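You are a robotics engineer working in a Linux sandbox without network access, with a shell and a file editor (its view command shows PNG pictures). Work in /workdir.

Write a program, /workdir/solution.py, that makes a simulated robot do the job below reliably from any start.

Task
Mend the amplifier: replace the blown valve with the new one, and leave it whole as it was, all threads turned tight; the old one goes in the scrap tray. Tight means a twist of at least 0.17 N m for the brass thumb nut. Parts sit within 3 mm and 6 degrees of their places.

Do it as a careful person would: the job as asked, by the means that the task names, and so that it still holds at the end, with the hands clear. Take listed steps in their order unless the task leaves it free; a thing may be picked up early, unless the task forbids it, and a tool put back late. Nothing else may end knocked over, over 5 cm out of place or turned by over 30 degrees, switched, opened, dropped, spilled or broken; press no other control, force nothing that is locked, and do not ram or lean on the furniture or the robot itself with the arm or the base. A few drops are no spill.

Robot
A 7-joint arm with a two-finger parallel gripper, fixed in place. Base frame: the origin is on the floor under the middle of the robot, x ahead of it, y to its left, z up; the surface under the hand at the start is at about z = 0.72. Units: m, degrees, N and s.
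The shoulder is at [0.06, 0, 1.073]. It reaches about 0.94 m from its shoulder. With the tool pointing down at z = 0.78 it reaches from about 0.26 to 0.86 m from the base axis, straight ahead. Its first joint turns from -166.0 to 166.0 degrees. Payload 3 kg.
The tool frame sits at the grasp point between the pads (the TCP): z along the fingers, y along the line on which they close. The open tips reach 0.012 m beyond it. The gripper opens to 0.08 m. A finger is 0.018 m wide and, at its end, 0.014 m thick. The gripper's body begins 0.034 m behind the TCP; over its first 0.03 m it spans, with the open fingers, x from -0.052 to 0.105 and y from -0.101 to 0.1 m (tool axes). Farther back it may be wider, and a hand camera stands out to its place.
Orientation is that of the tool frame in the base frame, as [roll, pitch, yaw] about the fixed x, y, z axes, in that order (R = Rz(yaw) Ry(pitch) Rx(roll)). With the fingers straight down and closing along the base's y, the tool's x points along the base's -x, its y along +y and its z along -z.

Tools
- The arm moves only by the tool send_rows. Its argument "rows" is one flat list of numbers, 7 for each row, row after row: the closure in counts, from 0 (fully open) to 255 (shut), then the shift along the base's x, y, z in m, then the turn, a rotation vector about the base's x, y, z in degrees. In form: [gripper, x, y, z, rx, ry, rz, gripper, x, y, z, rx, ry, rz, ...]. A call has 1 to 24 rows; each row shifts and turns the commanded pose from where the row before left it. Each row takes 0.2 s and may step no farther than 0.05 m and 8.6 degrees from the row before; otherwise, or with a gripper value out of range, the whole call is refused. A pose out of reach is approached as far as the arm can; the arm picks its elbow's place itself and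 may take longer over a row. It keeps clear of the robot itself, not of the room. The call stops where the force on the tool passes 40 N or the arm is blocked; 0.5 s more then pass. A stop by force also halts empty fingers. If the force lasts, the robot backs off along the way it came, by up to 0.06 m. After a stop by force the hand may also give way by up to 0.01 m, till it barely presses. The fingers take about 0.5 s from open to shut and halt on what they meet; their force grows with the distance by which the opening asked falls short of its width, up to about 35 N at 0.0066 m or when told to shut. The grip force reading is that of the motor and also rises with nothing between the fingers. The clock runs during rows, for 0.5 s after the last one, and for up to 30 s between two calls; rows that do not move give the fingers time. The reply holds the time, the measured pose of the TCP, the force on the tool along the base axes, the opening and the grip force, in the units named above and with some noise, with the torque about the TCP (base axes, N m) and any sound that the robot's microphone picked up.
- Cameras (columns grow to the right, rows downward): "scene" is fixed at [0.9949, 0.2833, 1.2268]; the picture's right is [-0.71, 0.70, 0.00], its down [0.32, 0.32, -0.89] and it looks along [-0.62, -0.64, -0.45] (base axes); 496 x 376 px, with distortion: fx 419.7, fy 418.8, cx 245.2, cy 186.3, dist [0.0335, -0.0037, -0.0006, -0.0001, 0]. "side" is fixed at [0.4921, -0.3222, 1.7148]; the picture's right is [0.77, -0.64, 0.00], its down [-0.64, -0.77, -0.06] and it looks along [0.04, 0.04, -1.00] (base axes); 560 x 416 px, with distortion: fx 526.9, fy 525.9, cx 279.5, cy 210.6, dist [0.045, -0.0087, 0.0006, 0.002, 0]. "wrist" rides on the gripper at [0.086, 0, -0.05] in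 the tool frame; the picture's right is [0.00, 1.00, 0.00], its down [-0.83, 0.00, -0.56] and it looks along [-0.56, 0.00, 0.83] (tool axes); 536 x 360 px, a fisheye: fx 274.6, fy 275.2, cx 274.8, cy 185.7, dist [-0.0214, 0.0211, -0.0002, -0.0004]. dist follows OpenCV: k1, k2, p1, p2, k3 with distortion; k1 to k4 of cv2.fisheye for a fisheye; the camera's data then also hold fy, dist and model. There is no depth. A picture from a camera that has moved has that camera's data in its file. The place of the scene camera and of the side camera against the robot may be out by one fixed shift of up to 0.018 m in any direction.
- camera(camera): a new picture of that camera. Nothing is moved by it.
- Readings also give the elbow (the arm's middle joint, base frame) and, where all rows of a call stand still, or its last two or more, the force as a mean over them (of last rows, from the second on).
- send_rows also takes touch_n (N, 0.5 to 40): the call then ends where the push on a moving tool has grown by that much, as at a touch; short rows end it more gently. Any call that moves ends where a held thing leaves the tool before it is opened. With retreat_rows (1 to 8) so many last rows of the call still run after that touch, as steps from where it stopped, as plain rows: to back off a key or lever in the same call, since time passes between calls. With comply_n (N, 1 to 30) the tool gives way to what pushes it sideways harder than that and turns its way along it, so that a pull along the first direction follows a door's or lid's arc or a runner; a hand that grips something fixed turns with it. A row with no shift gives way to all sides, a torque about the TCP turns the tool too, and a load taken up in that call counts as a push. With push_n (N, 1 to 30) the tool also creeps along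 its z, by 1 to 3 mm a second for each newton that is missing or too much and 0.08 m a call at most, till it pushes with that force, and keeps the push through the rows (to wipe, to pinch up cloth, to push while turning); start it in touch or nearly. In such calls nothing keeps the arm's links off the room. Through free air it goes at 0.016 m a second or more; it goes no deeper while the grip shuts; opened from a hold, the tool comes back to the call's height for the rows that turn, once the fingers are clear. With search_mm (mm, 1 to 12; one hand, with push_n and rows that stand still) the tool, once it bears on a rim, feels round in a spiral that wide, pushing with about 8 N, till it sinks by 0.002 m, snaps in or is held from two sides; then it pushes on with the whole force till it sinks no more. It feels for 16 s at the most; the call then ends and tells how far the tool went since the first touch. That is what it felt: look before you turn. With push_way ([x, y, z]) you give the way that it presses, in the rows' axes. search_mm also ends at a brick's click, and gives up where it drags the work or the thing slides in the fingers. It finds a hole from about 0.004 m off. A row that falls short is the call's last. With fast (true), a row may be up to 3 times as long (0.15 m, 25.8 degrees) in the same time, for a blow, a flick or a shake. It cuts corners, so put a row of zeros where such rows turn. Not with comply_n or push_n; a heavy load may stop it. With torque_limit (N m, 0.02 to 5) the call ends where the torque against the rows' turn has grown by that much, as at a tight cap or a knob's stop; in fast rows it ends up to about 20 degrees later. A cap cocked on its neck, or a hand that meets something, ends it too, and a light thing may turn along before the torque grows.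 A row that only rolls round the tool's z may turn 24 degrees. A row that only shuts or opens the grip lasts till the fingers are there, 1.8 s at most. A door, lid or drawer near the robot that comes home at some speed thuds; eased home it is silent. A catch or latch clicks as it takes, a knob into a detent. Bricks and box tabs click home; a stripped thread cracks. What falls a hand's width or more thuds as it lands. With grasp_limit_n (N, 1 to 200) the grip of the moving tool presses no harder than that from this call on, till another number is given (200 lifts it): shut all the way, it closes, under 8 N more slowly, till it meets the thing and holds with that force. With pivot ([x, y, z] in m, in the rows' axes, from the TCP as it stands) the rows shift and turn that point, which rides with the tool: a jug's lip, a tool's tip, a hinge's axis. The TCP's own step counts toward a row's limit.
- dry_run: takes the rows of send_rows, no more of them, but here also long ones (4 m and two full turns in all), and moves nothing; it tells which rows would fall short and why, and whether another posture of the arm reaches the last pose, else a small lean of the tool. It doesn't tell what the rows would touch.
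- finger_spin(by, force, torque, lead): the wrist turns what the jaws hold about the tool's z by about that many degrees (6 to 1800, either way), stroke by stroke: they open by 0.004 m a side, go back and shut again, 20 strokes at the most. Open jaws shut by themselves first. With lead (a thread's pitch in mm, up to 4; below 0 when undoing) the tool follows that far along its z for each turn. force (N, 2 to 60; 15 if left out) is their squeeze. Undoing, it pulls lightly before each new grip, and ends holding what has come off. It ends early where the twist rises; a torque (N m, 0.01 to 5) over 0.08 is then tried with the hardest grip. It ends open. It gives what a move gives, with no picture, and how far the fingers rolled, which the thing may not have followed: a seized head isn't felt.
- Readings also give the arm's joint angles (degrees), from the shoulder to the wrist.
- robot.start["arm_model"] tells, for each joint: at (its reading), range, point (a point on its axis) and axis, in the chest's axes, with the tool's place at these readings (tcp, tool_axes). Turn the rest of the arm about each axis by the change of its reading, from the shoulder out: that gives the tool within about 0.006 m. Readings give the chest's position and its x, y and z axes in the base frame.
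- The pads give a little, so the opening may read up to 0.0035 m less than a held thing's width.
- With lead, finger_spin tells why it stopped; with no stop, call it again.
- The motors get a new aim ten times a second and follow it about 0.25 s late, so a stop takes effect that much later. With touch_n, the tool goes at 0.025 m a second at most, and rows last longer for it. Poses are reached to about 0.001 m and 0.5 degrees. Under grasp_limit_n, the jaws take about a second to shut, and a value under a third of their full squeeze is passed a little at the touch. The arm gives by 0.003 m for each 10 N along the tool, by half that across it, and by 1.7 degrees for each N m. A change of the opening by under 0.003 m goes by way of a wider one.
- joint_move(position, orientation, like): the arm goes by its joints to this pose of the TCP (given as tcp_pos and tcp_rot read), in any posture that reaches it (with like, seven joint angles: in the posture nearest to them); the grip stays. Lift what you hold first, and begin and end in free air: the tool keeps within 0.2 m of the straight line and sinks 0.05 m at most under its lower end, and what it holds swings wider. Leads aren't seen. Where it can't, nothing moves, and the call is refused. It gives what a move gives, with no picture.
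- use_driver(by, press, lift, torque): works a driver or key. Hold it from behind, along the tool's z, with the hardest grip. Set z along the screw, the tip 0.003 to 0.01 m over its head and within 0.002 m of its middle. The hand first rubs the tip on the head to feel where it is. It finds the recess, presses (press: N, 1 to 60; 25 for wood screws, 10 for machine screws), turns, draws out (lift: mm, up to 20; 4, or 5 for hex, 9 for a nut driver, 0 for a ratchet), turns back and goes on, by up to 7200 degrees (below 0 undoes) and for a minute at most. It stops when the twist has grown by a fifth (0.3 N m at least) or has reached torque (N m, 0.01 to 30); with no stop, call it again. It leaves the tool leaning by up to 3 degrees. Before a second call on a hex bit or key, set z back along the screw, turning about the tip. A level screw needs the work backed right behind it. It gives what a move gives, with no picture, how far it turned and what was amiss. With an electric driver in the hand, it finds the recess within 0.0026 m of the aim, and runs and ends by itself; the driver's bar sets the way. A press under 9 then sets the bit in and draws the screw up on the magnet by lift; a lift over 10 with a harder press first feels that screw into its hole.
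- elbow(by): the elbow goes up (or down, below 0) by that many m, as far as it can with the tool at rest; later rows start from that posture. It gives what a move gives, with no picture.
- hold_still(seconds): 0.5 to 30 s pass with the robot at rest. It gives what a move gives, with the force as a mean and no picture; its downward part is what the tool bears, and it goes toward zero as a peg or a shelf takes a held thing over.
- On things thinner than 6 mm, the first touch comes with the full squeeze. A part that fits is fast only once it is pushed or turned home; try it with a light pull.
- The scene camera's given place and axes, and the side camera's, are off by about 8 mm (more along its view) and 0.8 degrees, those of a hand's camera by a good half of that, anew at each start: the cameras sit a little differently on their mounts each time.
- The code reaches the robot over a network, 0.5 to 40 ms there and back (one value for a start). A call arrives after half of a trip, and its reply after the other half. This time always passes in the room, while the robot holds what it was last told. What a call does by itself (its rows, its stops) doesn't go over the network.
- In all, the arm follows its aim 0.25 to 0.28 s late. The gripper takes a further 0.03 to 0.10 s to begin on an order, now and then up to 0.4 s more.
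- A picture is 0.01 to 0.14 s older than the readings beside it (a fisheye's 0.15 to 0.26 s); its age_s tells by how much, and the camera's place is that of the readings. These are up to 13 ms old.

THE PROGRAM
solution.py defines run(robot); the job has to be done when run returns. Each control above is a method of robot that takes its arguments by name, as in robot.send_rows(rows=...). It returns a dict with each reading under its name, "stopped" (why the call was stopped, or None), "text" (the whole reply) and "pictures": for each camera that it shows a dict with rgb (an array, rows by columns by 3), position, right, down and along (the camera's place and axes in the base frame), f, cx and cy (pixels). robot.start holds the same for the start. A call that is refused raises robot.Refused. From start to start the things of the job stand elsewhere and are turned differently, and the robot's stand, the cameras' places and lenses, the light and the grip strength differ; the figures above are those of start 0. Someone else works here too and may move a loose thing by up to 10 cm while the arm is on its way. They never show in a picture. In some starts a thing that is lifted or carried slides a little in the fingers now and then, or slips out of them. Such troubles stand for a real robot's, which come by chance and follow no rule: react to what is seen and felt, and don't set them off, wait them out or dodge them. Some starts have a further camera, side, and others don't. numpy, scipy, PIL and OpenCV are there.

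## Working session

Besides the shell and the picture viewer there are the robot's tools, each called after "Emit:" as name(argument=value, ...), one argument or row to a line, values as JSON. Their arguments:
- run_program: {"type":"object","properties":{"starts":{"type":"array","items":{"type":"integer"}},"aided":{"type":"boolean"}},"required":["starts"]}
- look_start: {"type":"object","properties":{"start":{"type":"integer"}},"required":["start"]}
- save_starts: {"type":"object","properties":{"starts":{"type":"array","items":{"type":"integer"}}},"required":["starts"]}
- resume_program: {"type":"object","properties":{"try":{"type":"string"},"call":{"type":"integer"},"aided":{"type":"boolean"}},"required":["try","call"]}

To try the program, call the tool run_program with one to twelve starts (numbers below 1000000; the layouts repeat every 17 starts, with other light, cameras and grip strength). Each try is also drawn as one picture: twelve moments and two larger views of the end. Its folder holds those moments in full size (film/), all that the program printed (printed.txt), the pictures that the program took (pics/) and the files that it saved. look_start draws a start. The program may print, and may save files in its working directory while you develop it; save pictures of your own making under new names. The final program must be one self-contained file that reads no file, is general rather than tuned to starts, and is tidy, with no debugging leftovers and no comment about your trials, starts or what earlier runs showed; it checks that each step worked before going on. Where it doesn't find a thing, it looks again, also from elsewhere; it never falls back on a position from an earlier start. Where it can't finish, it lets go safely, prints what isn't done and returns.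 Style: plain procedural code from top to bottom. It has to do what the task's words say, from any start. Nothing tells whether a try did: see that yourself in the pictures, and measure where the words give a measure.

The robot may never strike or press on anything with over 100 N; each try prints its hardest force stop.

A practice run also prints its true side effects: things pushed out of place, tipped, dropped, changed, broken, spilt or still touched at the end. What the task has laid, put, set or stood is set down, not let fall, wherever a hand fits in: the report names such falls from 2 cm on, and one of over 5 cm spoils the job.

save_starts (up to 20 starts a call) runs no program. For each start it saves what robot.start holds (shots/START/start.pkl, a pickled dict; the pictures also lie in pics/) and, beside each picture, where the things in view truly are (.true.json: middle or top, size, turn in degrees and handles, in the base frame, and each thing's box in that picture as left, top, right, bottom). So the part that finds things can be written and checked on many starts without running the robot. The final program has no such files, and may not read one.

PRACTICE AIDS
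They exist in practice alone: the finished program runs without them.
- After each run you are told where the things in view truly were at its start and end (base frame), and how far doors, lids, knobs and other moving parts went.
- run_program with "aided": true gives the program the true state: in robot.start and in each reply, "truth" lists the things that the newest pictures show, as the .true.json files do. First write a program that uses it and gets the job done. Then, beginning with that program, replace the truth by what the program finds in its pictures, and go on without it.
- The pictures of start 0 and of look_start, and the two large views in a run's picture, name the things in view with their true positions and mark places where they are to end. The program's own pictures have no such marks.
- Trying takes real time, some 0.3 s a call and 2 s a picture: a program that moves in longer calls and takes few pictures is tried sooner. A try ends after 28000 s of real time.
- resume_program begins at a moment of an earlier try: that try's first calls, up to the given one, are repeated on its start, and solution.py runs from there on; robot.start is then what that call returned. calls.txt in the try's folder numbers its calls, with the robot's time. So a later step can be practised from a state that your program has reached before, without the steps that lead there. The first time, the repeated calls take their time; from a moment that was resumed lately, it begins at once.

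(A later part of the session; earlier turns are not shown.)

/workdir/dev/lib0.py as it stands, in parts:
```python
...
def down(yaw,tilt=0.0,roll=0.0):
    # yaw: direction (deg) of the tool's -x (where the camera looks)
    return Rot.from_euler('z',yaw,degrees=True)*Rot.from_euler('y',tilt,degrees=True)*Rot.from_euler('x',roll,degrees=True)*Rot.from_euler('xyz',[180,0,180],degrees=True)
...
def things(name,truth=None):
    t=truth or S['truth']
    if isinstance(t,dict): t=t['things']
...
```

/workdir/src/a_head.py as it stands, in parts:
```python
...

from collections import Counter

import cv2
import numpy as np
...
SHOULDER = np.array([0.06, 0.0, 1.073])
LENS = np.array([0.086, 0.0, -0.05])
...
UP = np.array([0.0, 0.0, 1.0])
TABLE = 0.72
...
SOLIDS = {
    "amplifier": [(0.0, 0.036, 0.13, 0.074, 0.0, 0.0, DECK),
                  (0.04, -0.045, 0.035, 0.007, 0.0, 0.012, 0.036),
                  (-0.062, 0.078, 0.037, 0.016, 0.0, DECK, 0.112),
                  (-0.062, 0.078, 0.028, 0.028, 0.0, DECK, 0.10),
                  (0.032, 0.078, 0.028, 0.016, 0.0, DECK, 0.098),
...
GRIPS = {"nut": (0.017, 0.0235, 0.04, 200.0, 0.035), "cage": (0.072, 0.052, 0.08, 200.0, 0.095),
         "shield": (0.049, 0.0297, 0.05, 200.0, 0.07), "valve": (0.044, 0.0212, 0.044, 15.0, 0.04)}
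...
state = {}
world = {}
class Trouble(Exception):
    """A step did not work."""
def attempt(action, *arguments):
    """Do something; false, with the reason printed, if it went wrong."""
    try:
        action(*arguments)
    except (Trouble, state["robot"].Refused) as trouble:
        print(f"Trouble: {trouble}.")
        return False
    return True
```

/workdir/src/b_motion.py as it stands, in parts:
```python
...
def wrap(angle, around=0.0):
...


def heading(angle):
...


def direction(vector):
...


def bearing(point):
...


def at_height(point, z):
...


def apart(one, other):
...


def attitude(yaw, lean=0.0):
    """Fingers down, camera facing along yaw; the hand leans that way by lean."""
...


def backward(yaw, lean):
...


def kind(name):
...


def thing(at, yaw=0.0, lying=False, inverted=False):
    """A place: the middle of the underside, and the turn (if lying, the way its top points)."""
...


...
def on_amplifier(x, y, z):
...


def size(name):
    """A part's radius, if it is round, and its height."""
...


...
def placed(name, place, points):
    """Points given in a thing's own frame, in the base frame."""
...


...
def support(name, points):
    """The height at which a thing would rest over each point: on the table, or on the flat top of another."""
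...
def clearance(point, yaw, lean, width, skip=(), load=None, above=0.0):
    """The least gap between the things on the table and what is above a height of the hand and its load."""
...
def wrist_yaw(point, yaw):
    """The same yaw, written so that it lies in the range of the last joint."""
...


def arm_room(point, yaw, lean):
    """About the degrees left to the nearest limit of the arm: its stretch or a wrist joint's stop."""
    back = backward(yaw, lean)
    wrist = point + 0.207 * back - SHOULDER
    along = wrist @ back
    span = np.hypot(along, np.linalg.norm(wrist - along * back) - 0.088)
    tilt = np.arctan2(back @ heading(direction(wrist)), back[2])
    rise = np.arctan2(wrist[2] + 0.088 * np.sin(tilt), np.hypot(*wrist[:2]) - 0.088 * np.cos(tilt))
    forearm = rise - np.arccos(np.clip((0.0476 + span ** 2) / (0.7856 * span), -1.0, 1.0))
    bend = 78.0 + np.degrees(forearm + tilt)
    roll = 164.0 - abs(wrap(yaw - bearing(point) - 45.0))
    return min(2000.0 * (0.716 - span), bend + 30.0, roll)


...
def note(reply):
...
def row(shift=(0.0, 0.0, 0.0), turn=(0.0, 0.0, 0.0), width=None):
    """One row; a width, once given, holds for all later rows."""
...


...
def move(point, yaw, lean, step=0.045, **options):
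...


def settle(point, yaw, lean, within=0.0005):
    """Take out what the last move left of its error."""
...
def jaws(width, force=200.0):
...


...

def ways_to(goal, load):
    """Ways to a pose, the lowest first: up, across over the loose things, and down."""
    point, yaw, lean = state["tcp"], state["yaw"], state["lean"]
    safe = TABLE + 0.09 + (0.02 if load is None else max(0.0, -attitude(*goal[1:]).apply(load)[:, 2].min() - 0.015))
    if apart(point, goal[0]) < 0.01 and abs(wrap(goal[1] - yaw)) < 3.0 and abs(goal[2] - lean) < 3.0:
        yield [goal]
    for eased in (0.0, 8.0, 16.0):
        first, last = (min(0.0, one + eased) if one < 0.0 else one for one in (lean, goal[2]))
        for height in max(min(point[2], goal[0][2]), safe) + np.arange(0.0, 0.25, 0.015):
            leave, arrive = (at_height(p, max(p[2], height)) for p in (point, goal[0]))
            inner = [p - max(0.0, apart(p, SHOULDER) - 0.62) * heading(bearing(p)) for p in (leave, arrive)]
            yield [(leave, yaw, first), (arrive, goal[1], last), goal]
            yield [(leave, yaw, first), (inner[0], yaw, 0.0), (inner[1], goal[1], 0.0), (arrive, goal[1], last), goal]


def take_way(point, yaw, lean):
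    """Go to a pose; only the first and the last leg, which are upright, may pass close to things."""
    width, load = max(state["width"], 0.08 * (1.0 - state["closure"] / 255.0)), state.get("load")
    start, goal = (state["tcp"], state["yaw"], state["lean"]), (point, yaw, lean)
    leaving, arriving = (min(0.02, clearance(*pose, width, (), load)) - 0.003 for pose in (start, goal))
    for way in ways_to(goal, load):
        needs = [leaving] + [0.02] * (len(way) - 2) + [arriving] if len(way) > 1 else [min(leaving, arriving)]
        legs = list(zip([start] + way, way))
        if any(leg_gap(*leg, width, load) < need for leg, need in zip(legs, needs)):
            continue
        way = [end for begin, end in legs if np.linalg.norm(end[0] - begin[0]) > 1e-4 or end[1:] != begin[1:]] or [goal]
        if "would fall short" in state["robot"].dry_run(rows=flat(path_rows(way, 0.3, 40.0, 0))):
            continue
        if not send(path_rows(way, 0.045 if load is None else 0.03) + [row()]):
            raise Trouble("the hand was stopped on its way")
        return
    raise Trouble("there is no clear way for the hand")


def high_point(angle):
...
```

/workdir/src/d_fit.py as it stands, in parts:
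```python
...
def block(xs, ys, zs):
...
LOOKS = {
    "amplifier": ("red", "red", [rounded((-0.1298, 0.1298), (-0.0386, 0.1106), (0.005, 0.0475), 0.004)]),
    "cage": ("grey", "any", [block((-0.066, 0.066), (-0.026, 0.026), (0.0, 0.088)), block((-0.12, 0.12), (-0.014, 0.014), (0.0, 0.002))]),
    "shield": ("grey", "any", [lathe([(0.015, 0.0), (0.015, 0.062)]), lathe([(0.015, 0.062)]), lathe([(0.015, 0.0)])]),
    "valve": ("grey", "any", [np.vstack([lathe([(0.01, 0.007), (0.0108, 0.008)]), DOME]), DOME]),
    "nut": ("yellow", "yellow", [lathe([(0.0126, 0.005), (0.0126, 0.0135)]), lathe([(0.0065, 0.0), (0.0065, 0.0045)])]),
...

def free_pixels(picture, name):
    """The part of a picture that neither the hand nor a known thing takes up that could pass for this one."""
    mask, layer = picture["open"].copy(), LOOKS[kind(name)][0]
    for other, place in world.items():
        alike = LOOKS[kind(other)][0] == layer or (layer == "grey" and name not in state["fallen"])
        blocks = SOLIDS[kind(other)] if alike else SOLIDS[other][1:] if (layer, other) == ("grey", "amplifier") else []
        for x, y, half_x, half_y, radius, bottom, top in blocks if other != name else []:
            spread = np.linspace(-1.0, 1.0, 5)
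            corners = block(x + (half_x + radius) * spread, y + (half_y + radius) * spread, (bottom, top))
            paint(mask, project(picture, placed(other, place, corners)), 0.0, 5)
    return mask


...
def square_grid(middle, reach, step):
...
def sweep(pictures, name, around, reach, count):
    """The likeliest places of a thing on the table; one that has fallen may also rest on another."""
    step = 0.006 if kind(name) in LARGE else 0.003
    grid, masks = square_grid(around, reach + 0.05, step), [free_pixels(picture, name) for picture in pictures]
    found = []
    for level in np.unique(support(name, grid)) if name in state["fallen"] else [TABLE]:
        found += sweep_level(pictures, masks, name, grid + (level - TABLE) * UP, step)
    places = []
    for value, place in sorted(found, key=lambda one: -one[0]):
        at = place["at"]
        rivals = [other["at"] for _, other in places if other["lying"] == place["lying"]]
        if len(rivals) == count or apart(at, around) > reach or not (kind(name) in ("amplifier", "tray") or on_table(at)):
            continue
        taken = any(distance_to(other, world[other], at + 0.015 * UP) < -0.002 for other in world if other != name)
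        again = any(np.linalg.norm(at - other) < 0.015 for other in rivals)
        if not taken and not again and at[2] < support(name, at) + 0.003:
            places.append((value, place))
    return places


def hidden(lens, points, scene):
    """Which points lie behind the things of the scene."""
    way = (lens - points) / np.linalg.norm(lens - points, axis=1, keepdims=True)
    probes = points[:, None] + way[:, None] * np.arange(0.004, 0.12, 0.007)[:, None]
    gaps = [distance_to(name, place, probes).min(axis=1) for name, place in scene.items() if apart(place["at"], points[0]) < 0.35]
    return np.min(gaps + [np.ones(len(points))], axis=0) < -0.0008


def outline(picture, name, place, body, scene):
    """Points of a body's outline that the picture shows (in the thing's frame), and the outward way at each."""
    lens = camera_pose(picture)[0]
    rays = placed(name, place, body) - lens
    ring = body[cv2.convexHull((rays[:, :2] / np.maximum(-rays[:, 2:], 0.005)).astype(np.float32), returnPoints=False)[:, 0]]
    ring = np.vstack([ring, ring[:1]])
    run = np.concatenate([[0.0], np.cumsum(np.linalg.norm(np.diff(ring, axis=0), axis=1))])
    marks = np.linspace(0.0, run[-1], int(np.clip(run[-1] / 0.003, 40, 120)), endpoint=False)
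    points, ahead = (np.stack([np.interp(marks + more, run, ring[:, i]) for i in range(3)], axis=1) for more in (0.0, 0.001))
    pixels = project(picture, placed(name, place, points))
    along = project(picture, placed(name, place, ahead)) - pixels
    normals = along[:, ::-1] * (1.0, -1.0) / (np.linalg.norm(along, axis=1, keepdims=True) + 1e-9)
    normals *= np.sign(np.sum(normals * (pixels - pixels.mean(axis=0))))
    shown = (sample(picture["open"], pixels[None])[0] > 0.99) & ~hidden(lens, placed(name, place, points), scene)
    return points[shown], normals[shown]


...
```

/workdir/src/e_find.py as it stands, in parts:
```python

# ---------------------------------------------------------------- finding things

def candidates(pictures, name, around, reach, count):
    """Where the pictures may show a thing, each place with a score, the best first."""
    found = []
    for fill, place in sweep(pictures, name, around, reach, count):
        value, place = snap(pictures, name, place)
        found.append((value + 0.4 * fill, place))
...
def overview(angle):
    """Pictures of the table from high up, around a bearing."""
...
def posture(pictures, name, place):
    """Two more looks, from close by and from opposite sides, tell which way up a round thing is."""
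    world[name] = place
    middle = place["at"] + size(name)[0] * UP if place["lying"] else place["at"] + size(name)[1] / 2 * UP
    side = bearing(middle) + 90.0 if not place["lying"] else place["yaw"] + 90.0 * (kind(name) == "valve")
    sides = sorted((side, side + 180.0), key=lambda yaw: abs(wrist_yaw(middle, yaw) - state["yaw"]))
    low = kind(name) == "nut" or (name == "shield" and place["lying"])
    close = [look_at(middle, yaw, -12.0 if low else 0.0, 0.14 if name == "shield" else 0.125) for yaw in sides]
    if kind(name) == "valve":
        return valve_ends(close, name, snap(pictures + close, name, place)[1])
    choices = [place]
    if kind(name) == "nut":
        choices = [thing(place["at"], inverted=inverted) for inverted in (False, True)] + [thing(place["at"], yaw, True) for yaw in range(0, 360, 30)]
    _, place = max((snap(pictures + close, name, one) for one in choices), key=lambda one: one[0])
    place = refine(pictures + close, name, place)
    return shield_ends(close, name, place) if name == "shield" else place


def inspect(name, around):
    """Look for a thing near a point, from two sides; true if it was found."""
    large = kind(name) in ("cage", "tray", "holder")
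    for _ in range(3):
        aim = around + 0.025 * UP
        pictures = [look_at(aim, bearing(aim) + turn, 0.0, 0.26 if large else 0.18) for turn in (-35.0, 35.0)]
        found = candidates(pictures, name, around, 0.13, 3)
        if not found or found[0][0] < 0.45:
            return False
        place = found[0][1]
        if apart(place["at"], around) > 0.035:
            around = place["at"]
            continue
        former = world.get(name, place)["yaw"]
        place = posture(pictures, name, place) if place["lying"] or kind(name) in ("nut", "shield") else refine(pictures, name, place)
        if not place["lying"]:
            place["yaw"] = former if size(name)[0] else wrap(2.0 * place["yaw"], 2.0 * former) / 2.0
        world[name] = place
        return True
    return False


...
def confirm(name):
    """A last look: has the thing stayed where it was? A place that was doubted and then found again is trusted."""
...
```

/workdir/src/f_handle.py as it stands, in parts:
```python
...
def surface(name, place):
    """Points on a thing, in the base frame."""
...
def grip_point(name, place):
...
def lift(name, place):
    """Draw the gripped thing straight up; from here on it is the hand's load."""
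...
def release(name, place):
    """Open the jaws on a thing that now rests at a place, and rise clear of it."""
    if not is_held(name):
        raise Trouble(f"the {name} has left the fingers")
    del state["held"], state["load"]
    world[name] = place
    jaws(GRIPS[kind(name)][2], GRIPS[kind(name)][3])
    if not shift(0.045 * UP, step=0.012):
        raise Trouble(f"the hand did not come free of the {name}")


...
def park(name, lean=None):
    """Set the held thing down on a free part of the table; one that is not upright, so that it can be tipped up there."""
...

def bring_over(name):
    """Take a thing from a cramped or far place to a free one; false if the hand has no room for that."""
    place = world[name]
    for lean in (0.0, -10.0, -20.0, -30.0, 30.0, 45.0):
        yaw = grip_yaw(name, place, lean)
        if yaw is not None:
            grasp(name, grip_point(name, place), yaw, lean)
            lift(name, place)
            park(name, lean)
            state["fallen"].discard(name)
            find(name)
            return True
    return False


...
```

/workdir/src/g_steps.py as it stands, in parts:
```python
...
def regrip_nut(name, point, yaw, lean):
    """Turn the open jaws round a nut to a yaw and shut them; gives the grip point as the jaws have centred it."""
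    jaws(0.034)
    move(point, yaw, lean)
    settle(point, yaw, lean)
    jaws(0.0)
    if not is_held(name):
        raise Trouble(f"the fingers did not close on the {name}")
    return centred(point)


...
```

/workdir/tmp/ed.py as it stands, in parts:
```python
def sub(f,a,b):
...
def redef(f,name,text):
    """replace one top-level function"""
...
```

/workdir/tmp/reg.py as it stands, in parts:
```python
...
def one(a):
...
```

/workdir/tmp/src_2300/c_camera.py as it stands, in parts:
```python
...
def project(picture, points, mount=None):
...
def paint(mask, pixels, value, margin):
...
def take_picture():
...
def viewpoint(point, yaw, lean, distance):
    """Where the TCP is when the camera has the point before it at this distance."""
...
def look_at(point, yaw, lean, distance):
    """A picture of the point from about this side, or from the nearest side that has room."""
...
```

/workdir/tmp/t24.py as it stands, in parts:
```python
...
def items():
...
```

```bash
cd /workdir; cp -r src tmp/src_0000; python3 - <<'E'
import sys; sys.path.insert(0,'tmp')
from ed import *
B='b_motion.py'; C='c_camera.py'; D='d_fit.py'; EF='e_find.py'; F='f_handle.py'; G='g_steps.py'
redef(B,'arm_room','''
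def arm_shape(point, yaw, lean):
    """About how far the arm stretches to its wrist, and how far the wrist is bent in the arm's plane."""
    back = backward(yaw, lean)
    wrist = point + 0.207 * back - SHOULDER
    along = wrist @ back
    span = np.hypot(along, np.linalg.norm(wrist - along * back) - 0.088)
    tilt = np.arctan2(back @ heading(direction(wrist)), back[2])
    rise = np.arctan2(wrist[2] + 0.088 * np.sin(tilt), np.hypot(*wrist[:2]) - 0.088 * np.cos(tilt))
    forearm = rise - np.arccos(np.clip((0.0476 + span ** 2) / (0.7856 * span), -1.0, 1.0))
    return span, 78.0 + np.degrees(forearm + tilt)


def arm_room(point, yaw, lean):
    """About the degrees left to the nearest limit of the arm: its stretch or a wrist joint's stop."""
    span, bend = arm_shape(point, yaw, lean)
    return min(2000.0 * (0.716 - span), bend + 30.0, 164.0 - abs(wrap(yaw - bearing(point) - 45.0)))
''')
redef(B,'leg_gap','''
def between(start, goal):
    (point, yaw, lean), (end, end_yaw, end_lean) = start, goal
    yaw, end_yaw = wrist_yaw(point, yaw), wrist_yaw(end, end_yaw)
    count = int(max(np.linalg.norm(end - point) / 0.02, abs(end_yaw - yaw) / 10.0, abs(end_lean - lean) / 8.0)) + 1
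    return [(point + part * (end - point), yaw + part * (end_yaw - yaw), lean + part * (end_lean - lean))
            for part in np.arange(count + 1) / count]


def leg_gap(start, goal, width, load):
    """The least clearance between two poses; below zero also where the arm cannot follow."""
    poses = between(start, goal)
    if min(arm_room(*pose) for pose in poses) < min(0.0, arm_room(*start) - 2.0):
        return -1.0
    return min(clearance(*pose, width, (), load) for pose in poses)
''')
redef(B,'ways_to','''
def ways_to(goal, load):
    """Ways to a pose, the lowest first: up, across and down. A straight wrist may flip, so upright crossings go before it."""
    point, yaw, lean = state["tcp"], state["yaw"], state["lean"]
    safe = TABLE + 0.09 + (0.02 if load is None else max(0.0, -attitude(*goal[1:]).apply(load)[:, 2].min() - 0.015))
    if apart(point, goal[0]) < 0.01 and abs(wrap(goal[1] - yaw)) < 3.0 and abs(goal[2] - lean) < 3.0:
        yield [goal]
    last_resorts = []
    for eased in (0.0, 8.0, 16.0):
        first, last = (min(0.0, one + eased) if one < 0.0 else one for one in (lean, goal[2]))
        for height in max(min(point[2], goal[0][2]), safe) + np.arange(0.0, 0.25, 0.015):
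            leave, arrive = (at_height(p, max(p[2], height)) for p in (point, goal[0]))
            inner = [p - max(0.0, apart(p, SHOULDER) - 0.62) * heading(bearing(p)) for p in (leave, arrive)]
            direct = [(leave, yaw, first), (arrive, goal[1], last), goal]
            if min(arm_shape(*pose)[1] for pose in between(*direct[:2])) > 15.0:
                yield direct
            else:
                last_resorts.append(direct)
            yield [direct[0], (inner[0], yaw, 0.0), (inner[1], goal[1], 0.0), *direct[1:]]
    yield from last_resorts
''')
sub(B,'''    """Go to a pose; only the first and the last leg, which are upright, may pass close to things."""''','''    """Go to a pose, if there is a way; only its first and last legs may pass close to things."""''')
sub(B,'''        return
    raise Trouble("there is no clear way for the hand")
''','''        return True
    return False
''')
redef(B,'travel','''
def unwind():
    """Take the hand high over the table, and there bring the arm back to its plain posture."""
    angle = bearing(state["tcp"])
    if any(take_way(high_point(angle), angle, lean) for lean in (0.0, -20.0, -35.0, -50.0)):
        note(state["robot"].joint_move(position=high_point(angle).tolist(), orientation=attitude(angle).as_euler("xyz", degrees=True).tolist(),
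                                       like=[float(angle), -10.0, 0.0, 125.0, 0.0, 60.0, -45.0]))


def travel(point, yaw, lean=0.0):
    """Go to a pose; an arm that has wound itself up unwinds first."""
    joints = state["reply"]["joint angles"]
    if "load" not in state and (abs(joints[2]) > 60.0 or (joints[5] < 0.0 and abs(joints[4]) > 100.0)):
        unwind()
    if not take_way(point, yaw, lean):
        unwind()
        if not take_way(point, yaw, lean):
            raise Trouble("there is no clear way for the hand")
''')

# looking
s=open('src/'+D).read(); i=s.index('def hidden('); j=s.index('def outline('); hid=s[i:j]; open('src/'+D,'w').write(s[:i]+s[j:])
redef(C,'look_at',hid+'''def look_at(point, yaw, lean, distance, name=None):
    """A picture of the point from about this side, or from the nearest side with room, and with a view of the named thing."""
    others = {other: place for other, place in world.items() if name not in (None, other)}
    choices = []
    for turn, tip, more in product(range(-120, 121, 15), (0, -10, 10, -20, 20), (0.0, 0.03, 0.06, 0.1)):
        tcp = viewpoint(point, yaw + turn, lean + tip, distance + more)
        blocked = hidden(tcp + attitude(yaw + turn, lean + tip).apply(LENS), point[None], others)[0]
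        choices.append((abs(turn) + 1.5 * abs(tip) + 600.0 * more + 80.0 * blocked, (tcp, yaw + turn, lean + tip)))
    for _, pose in sorted(choices, key=lambda one: one[0]):
        if pose[0][2] > TABLE + 0.03 and arm_room(*pose) > 15.0 and clearance(*pose, state["width"], (), state.get("load")) > 0.02:
            travel(*pose)
            return take_picture()
    raise Trouble("there is no room to look")
''')
sub('a_head.py','from collections import Counter\n','from collections import Counter\nfrom itertools import product\n')
redef(D,'free_pixels','''
def free_pixels(picture, name, level):
    """The part of a picture that the hand leaves free, and the known things that could hide this one at a level or pass for it."""
    mask, layer = picture["open"].copy(), LOOKS[kind(name)][0]
    spread = np.linspace(-1.0, 1.0, 5)
    for other, place in world.items():
        for x, y, half_x, half_y, radius, bottom, top in SOLIDS[kind(other)] if other != name else []:
            hides = name != "amplifier" and place["at"][2] + top > level + 0.002
            if LOOKS[kind(other)][0] == layer or (hides and (layer == "grey" or name in state["fallen"])):
                corners = block(x + (half_x + radius) * spread, y + (half_y + radius) * spread, (bottom, top))
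                paint(mask, project(picture, placed(other, place, corners)), 0.0, 5 if layer == "grey" else 2)
    return mask
''')
sub(D,'''    grid, masks = square_grid(around, reach + 0.05, step), [free_pixels(picture, name) for picture in pictures]
    found = []
    for level in np.unique(support(name, grid)) if name in state["fallen"] else [TABLE]:
''','''    grid, found = square_grid(around, reach + 0.05, step), []
    for level in np.unique(support(name, grid)) if name in state["fallen"] else [TABLE]:
        masks = [free_pixels(picture, name, level) for picture in pictures]
''')
sub(EF,'0.14 if name == "shield" else 0.125) for yaw','0.14 if name == "shield" else 0.125, name) for yaw')
sub(EF,'''def inspect(name, around):
    """Look for a thing near a point, from two sides; true if it was found."""''','''def inspect(name, around, views=ASKANCE):
    """Look for a thing near a point, in two views; true if it was found."""''')
sub(EF,'''look_at(aim, bearing(aim) + turn, 0.0, 0.26 if large else 0.18) for turn in (-35.0, 35.0)]
        found = candidates(pictures, name, around, 0.13, 3)
''','''look_at(aim, bearing(aim) + turn, lean, 0.26 if large else 0.18 + 0.001 * lean) for turn, lean in views]
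        found = candidates(pictures, name, around, 0.15, 3)
''')
redef(EF,'find','''
def search_places(name):
    """Where to look for a loose thing, and how: where it was last known, where wider looks suggest, and behind the amplifier."""
    if name in world:
        last = world[name]["at"]
        yield last, ASKANCE
        yield last, OVERHEAD
    for turn in (0.0, -40.0, 40.0):
        world.pop(name, None)
        pictures = overview(bearing(world["amplifier"]["at"]) + turn)
        spots = [place["at"] for _, place in candidates(pictures, name, world["amplifier"]["at"], 0.55, 3)]
        spots += [world["holder"]["at"]] if kind(name) == "valve" and "holder" in world else []
        yield from ((spot, ASKANCE) for spot in spots if apart(spot, SHOULDER) < 0.95)
        if not turn:
            yield from ((on_amplifier(x, 0.08, 0.0), OVERHEAD) for x in (-0.12, 0.12))


def find(name):
    state["unsure"].add(name)
    if not any(inspect(name, spot, views) for spot, views in search_places(name)):
        raise Trouble(f"the {name} was not found")
    state["unsure"].remove(name)
''')
sub(EF,'''# ---------------------------------------------------------------- finding things
''','''# ---------------------------------------------------------------- finding things

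# Pairs of views, as the hand's yaw from the bearing and its lean.
ASKANCE = ((-35.0, 0.0), (35.0, 0.0))
OVERHEAD = ((130.0, 20.0), (185.0, 25.0))

''')

# cramped grips
redef(F,'is_held','''
def is_held():
    return state["width"] > 0.005


def fits_jaws(name):
    return abs(state["width"] - GRIPS[kind(name)][1]) < 0.004
''')
redef(F,'grasp','''
def grasp(name, point, yaw, lean, opening=None):
    """Come down round a thing after a last look, and shut the jaws on it; with an opening given, any hold will do."""
    row(width=opening or GRIPS[kind(name)][2])
    travel(point + 0.045 * UP, yaw, lean)
    confirm("amplifier" if name in state["fitted"] else name)
    settle(point + 0.045 * UP, yaw, lean)
    state["unsure"].add(name)
    if not move(point, yaw, lean, 0.003, touch_n=4.0):
        raise Trouble(f"the fingers met something beside the {name}")
    settle(point, yaw, lean)
    jaws(0.0, GRIPS[kind(name)][3])
    if not (is_held() if opening else fits_jaws(name)):
        raise Trouble(f"the fingers did not close on the {name}")
    state["unsure"].remove(name)
''')
redef(F,'bring_over','''
def odd_grips(name, place):
    """Grips for a cramped or far thing, the better kinds first: leaning, then off its middle, then along its length."""
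    middle = at_height(place["at"], grip_point(name, place)[2])
    points = surface(name, place)
    if name == "cage":
        turns = [(0, 180)]
    elif place["lying"]:
        turns = [(0, 180), (15, -15, 165, 195), (90, -90), range(0, 360, 15) if kind(name) == "nut" else (80, 100, -80, -100)]
    else:
        turns = [range(0, 360, 10)]
    for group, offsets, lean in product(turns, ((0.0,), (-0.004, 0.004)), (0.0, -10.0, -20.0, -30.0, 30.0, 45.0)):
        choices = []
        for turn, offset in product(group, offsets):
            yaw = place["yaw"] + turn
            girth = np.ptp(points @ heading(yaw + 90.0)) + 0.4 * size(name)[0] if place["lying"] else GRIPS[kind(name)][1]
            point, opening = middle + offset * heading(yaw), min(girth + 0.012, 0.08)
            if min(arm_room(point + rise * UP, yaw, lean) for rise in (0.0, 0.1)) > 8.0:
                choices.append((clearance(point, yaw, lean, opening, (name,)), (point, yaw, lean, opening)))
        yield from (grip for gap, grip in sorted(choices, key=lambda one: -one[0]) if gap > 0.002)


def bring_over(name):
    """Take a thing from a cramped or far place to a free one; false if the hand has no room for that."""
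    place = world[name]
    grip = next(odd_grips(name, place), None)
    if grip is None:
        return False
    grasp(name, *grip)
    lift(name, place)
    park(name)
    state["fallen"].discard(name)
    find(name)
    return True
''')
sub(F,'''    jaws(GRIPS[kind(name)][2], GRIPS[kind(name)][3])
''','''    jaws(min(0.08, max(GRIPS[kind(name)][2], state["width"] + 0.012)), GRIPS[kind(name)][3])
''')
sub(G,'''    jaws(0.0)
    if not is_held(name):''','''    jaws(0.0)
    if not fits_jaws(name):''')
for f in (F,G):
    s=open('src/'+f).read().replace('is_held(name)','is_held()'); open('src/'+f,'w').write(s)
sub(G,'    if name and is_held():\n','    if name and is_held():\n')
E
grep -n "free_pixels" -r src dev/*.py | cut -c1-120; python3 tmp/reg.py cage | awk '{print $1,$8,$12,$13,$14}' | head -6;  python3 tmp/reg.py valve | cut -c1-100 | awk 'NR%3==0'; python3 tmp/reg.py tray | cut -c1-100 | awk 'NR%3==0'
```

```text
src/d_fit.py:48:def free_pixels(picture, name, level):
src/d_fit.py:105:        masks = [free_pixels(picture, name, level) for picture in pictures]
037_start16/w021 1.4 0.89 0.45 0.24
037_start22/w024 1.1 0.88 0.38 0.32
037_start28/w023 1.1 0.97 0.39 0.37
037_start32/w023 1.3 0.69 0.36 0.27
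039_start18/w021 0.9 0.88 0.44 0.43
039_start19/w021 0.6 0.96 0.44 0.28
036_start34/w018 new valve off 5 tilt 0 err 0.9 yaw -67.0 | 0.86 0.41
036_start34/w029 new valve off 5 tilt 90 err 2.8 yaw -87.0 L| 0.68 0.35 0.20 0.20
036_start36/w007 new valve off 3 tilt 0 err 1.8 yaw -69.3 | 0.70 0.48
036_start36/w021 new valve off 9 tilt 90 err 1.6 yaw -81.0 L| 0.70 0.41
036_start38/w015 new valve off 3 tilt 90 err 3.4 yaw 89.0 L| 0.68 0.36
036_start40/w013 new valve off 7 tilt 90 err 2.5 yaw -89.0 L| 0.68 0.39
036_start40/w026 new valve off 6 tilt 0 err 1.0 yaw 49.9 | 0.81 0.49 0.43
036_start42/w007 new valve off 3 tilt 0 err 1.0 yaw -72.3 | 0.74 0.44
036_start42/w021 new valve off 2 tilt 90 err 0.7 yaw 86.0 L| 0.68 0.43
036_start42/w034 new valve off 3 tilt 0 err 2.0 yaw 74.4 | 0.88 0.48
036_start45/w018 new valve off 8 tilt 0 err 1.2 yaw -48.7 | 0.79 0.49
036_start45/w029 new valve off 2 tilt 90 err 1.8 yaw 89.0 L| 0.81 0.39
036_start46/w013 new valve off 4 tilt 90 err 2.9 yaw 86.0 L| 0.65 0.33 0.28
036_start46/w026 new valve off 4 tilt 0 err 0.8 yaw 22.4 | 0.88 0.40
037_start16/w007 new valve off 3 tilt 0 err 0.5 yaw 17.4 | 0.82 0.38 0.22
037_start22/w036 new valve off 24 tilt 0 err 1.4 yaw 24.1 | 0.83 0.51 0.40 0.40 0.21
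037_start28/w036 new valve off 138 tilt 90 err 132.5 yaw -50.0 L| 0.28 0.27 0.22 0.16
037_start28/w044 new valve off 4 tilt 90 err 2.6 yaw 86.0 L| 0.59 0.40 0.28 0.21
037_start32/w007 new valve off 5 tilt 90 err 1.5 yaw 85.0 L| 0.61 0.36 0.32 0.30 0.18
037_start32/w036 new valve off 8 tilt 90 err 0.8 yaw -84.0 L| 0.59 0.34 0.22 0.20 0.16
039_start19/w007 new valve off 5 tilt 0 err 0.7 yaw -66.1 | 0.70 0.43
039_start37/w007 new valve off 2 tilt 0 err 2.0 yaw 0.3 | 0.78 0.44 0.41 0.25 0.23
039_start41/w034 new valve off 5 tilt 0 err 0.5 yaw 41.8 | 0.85 0.53
043_start18/w007 new valve off 8 tilt 0 err 0.6 yaw 80.1 | 0.84 0.49 0.44 0.35 0.33
043_start28/w007 new valve off 4 tilt 0 err 0.9 yaw 56.7 | 0.79 0.57 0.23
043_start43/w007 new valve off 5 tilt 0 err 0.9 yaw -53.4 | 0.87 0.46 0.34
036_start36/w009 tray off 2 tilt 0 err 1.9 yaw 0.1 | 1.17
036_start42/w009 tray off 3 tilt 0 err 0.7 yaw -0.0 | 1.24
037_start16/w009 tray off 3 tilt 0 err 1.3 yaw -0.1 | 1.19
037_start32/w011 tray off 4 tilt 0 err 1.3 yaw 0.1 | 1.22
039_start21/w009 tray off 2 tilt 0 err 2.0 yaw -0.4 | 1.23
039_start41/w011 tray off 6 tilt 0 err 2.2 yaw -0.4 | 1.19
043_start18/w009 tray off 5 tilt 0 err 2.3 yaw -0.9 | 1.23
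043_start34/w009 tray off 3 tilt 0 err 1.3 yaw -0.2 | 1.20 0.60 0.30
043_start44/w009 tray off 9 tilt 0 err 1.6 yaw -0.6 | 1.22
```

```bash
cd /workdir && wc -l src/*.py dev/*.py && cat dev/build.sh && cat dev/dbg.py
```

```text
    80 src/a_head.py
   335 src/b_motion.py
   118 src/c_camera.py
   237 src/d_fit.py
   181 src/e_find.py
   288 src/f_handle.py
   220 src/g_steps.py
    45 dev/cam.py
    15 dev/data.py
   101 dev/dbg.py
    17 dev/e1.py
    40 dev/e10.py
    28 dev/e11.py
    28 dev/e12.py
    21 dev/e13.py
    22 dev/e14.py
    27 dev/e15.py
    24 dev/e16.py
    14 dev/e17.py
    42 dev/e18.py
    23 dev/e19.py
    13 dev/e2.py
    47 dev/e20.py
    28 dev/e21.py
    27 dev/e22.py
    13 dev/e23.py
    30 dev/e24.py
    25 dev/e3.py
    20 dev/e4.py
    21 dev/e5.py
    28 dev/e6.py
    19 dev/e7.py
    50 dev/e8.py
    32 dev/e9.py
    33 dev/geo.py
     8 dev/lay.py
    55 dev/lib0.py
    15 dev/mont.py
    19 dev/plan_map.py
    26 dev/x1.py
    26 dev/x2.py
     9 dev/x3.py
    13 dev/x4.py
    11 dev/x5.py
    43 dev/x6.py
    26 dev/x7.py
  2543 total
#!/bin/bash
cd /workdir; if [ "$1" = final ]; then cat src/*.py > solution.py; else cat src/*.py dev/dbg.py "$@" > solution.py; fi; python3 -c "import ast;ast.parse(open('solution.py').read())" && python3 -m pyflakes solution.py 2>/dev/null | head

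# ---------------------------------------------------------------- dev only
import pickle, time, traceback
np.set_printoptions(precision=4,suppress=True,linewidth=200)
def log(*a):
    with open('log.txt','a') as f: print(*a,file=f)
def brief(tag,ref=None):
    r=state['reply']; ex=[l for l in r['text'].split('\n') if not l.startswith(('t:','tcp','contact_f','torque','gripper_w','finger_f','joint','elbow','chest','mean f','stops so'))]; ex=[l.replace('the force on the tool changed by as much as was asked','touch').replace('stopped in row','row').split(';')[0].split(' (the read')[0] for l in ex]
    p=np.round((state['tcp']-ref)*1000,1) if ref is not None else state['tcp']
    log(tag,'t%.0f'%r['t'],'c%d'%_calls[0],p,'y%.0f l%.0f'%(state['yaw'],state['lean']),'F',r.get('mean force',r['contact_force']),'Tz',r['torque'][2],'w',r['gripper_width'],'q3 %.0f q6 %.0f'%(r['joint angles'][2],r['joint angles'][5]),[e[:110] for e in ex] or '')
_shots=[0]; _calls=[0]; _stack=[]
def _pl(p): return '(%.4f %.4f %.3f y%.1f%s)'%(*p['at'],p['yaw'],' L'*p['lying']+' INV'*p.get('inverted',False))
_TN={'cage':'valve cage','shield':'valve shield','left nut':'brass thumb nut','right nut':'brass thumb nut','tray':'scrap tray','holder':'spare valve holder','amplifier':'valve cage'}
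def _err(name,p):
    T=[t for t in state.get('truth') or [] if t['name']==_TN.get(name,name)]
    if name=='amplifier':
        T=[t for t in state.get('truth') or [] if t['name']=='practice amplifier']
        if not T: return ''
        e=(p['at']-T[0]['centre'])*1000; return 'e %.1f %.1f y%.1f'%(e@heading(p['yaw']),e@heading(p['yaw']+90),wrap(p['yaw']-T[0]['yaw']))
    if not T: return ''
    t=min(T,key=lambda t:apart(t.get('centre',t.get('top')),p['at'])); c=t.get('centre',t.get('top')); e=(p['at']-c)*1000
    return 'e %.1f %.1f tz %.3f tilt %s ty %s'%(e[0],e[1],c[2],t.get('tilt',0),t.get('yaw'))
def take_picture():
    r=state['robot'].camera(camera='wrist'); pic=dict(r['pictures']['wrist']); _calls[0]+=1
    if 'truth' in r: state['truth']=r['truth']
    name='w%03d'%_shots[0]; _shots[0]+=1
    pickle.dump(dict(pic=pic,p=state['tcp'],R=state['turn'].as_matrix(),width=state['width'],truth=r.get('truth'),tag='/'.join(_stack),mount=state.get('mount'),world={k:dict(v) for k,v in world.items()},t=state['reply']['t'],
        extra={k:state[k] for k in ('fitted','load','foot','held','tint','unsure') if k in state}),open(name+'.pkl','wb'))
    cv2.imwrite(name+'.png',pic['rgb'][:,:,::-1])
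    state['shot']=name
    p=prepared(pic); state['last']=p
    return p
def _wrap(name,before=None,after=None):
    fn=globals()[name]
    def inner(*a,**k):
        _stack.append(name+(':'+a[0] if a and isinstance(a[0],str) else ''))
        try:
            if before: before(*a,**k)
            r=fn(*a,**k)
            if after: after(r,*a,**k)
            return r
        except Trouble as e:
            if not getattr(e,'seen',0): e.seen=1; brief('!! %s: %s'%('/'.join(_stack),e))
            raise
        finally: _stack.pop()
    globals()[name]=inner
for _n in ('survey','take_off_nut','take_off','scrap','put_on','put_on_nut','tip_up','bring_over','find'):
    _wrap(_n,lambda n,_n=_n: log('==',_n,n,'t%.0f'%state['reply']['t'],'c%d'%_calls[0],'real %.0f'%(time.time()-state.setdefault('t0',time.time()))))
_wrap('let_go',lambda:brief('let_go'))
_note=note
def note(reply):
    _note(reply)
    if 'heard' in reply['text'] and 'tint' in state: brief('   send')
    return reply
def _sent(r,rows,**k):
    _calls[0]+=(len(rows)+23)//24
    t=state['reply']['text']
    if (not r and 'touch_n' not in k) or 'search_mm' in k: brief('   send')
_send=send
def send(rows,**k):
    r=_send(rows,**k); _sent(r,rows,**k); return r
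_wrap('candidates',None,lambda r,pics,name,*a: log('  cand',name,state['shot'],' '.join('%.2f%s'%(v,_pl(p)) for v,p in r[:3])))
_wrap('inspect',None,lambda r,name,*a: log('  inspect',name,r,r and _pl(world[name]),r and _err(name,world[name])))
_wrap('check_amplifier',None,lambda r: log('  amp',state['shot'],_pl(world['amplifier']),'%.2f'%fit_of([state['last']],'amplifier',world['amplifier']),_err('amplifier',world['amplifier'])))
_wrap('find_amplifier',None,lambda r: log('  amp',_pl(world['amplifier']),_err('amplifier',world['amplifier']),'mount',state['mount'][:3]*1000,np.degrees(state['mount'][3:])))
_confirm=confirm
def confirm(name):
    try: _confirm(name)
    finally:
        v,p=snap([state['last']],name,world[name]); log('  confirm',name,state['shot'],'%.2f near %.2f at %.1f'%(fit_of([state['last']],name,world[name]),v,1000*apart(p['at'],world[name]['at'])),_err(name,world[name]),
            ('held '+_err(state['held'],thing(state['tcp']+state['turn'].apply(state['foot'])))+' foot z %.3f'%(state['tcp']+state['turn'].apply(state['foot']))[2]) if 'held' in state else '')
_wrap('confirm')
_wrap('grasp',None,lambda r,name,point,*a: brief('  grasped',point))
_wrap('lift',None,lambda r,*a: brief('  lifted'))
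_wrap('release',lambda name,place: brief('  release '+_pl(place),place['at']-state['turn'].apply(state['foot'])))
_wrap('nut_room',None,lambda r,n: log('  nut_room',np.round(r[1:])))
_wrap('regrip_nut',None,lambda r,name,point,*a: brief('  regrip',point))
_wrap('force_now',None,lambda r: log('  force',r))
_wrap('top_height',None,lambda r,n: log('  top %.1f'%(1000*r)))
for _n in ('travel','park','set_down','seat','roll_nut'): _wrap(_n)
def _touched(r,*a):
    if any(s.startswith('seat') for s in _stack):
        name=state['held']; d=(state['tcp']+state['turn'].apply(state['foot'])-seat_of(name)['at'])*1000
        log('   hop',r,'x %.1f y %.1f z %.1f'%(d@heading(state['yaw']),d@heading(state['yaw']+90),d[2]),state['reply']['contact_force'],state['reply']['torque'])
_wrap('touch_down',None,_touched)
_shift=shift
def shift(by,turn=(0.0,0.0,0.0),*a,**k):
    r=_shift(by,turn,*a,**k)
    if turn[2]<0: state.setdefault('tw',[]).append(state['reply']['torque'][2])
    return r
_wrap('twist_nut',None,lambda r,d: log('  twist',r,state.pop('tw',None)))
def _extra(r,name,*a):
    if EXTRA and not world[name]['lying'] and name!='new valve':
        keep=dict(world[name]); log('  (extra look)',_pl(keep)); inspect(name,keep['at']+(.012,.01,0)); world[name]=keep
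_wrap('park',None,_extra)
EXTRA=False
_run=run
def run(robot):
    try: _run(robot)
    except Exception: log(traceback.format_exc()); print('CRASH',traceback.format_exc()[-300:])
    log('END t',state['reply']['t'],'real %.0f'%(time.time()-state['t0']))
```

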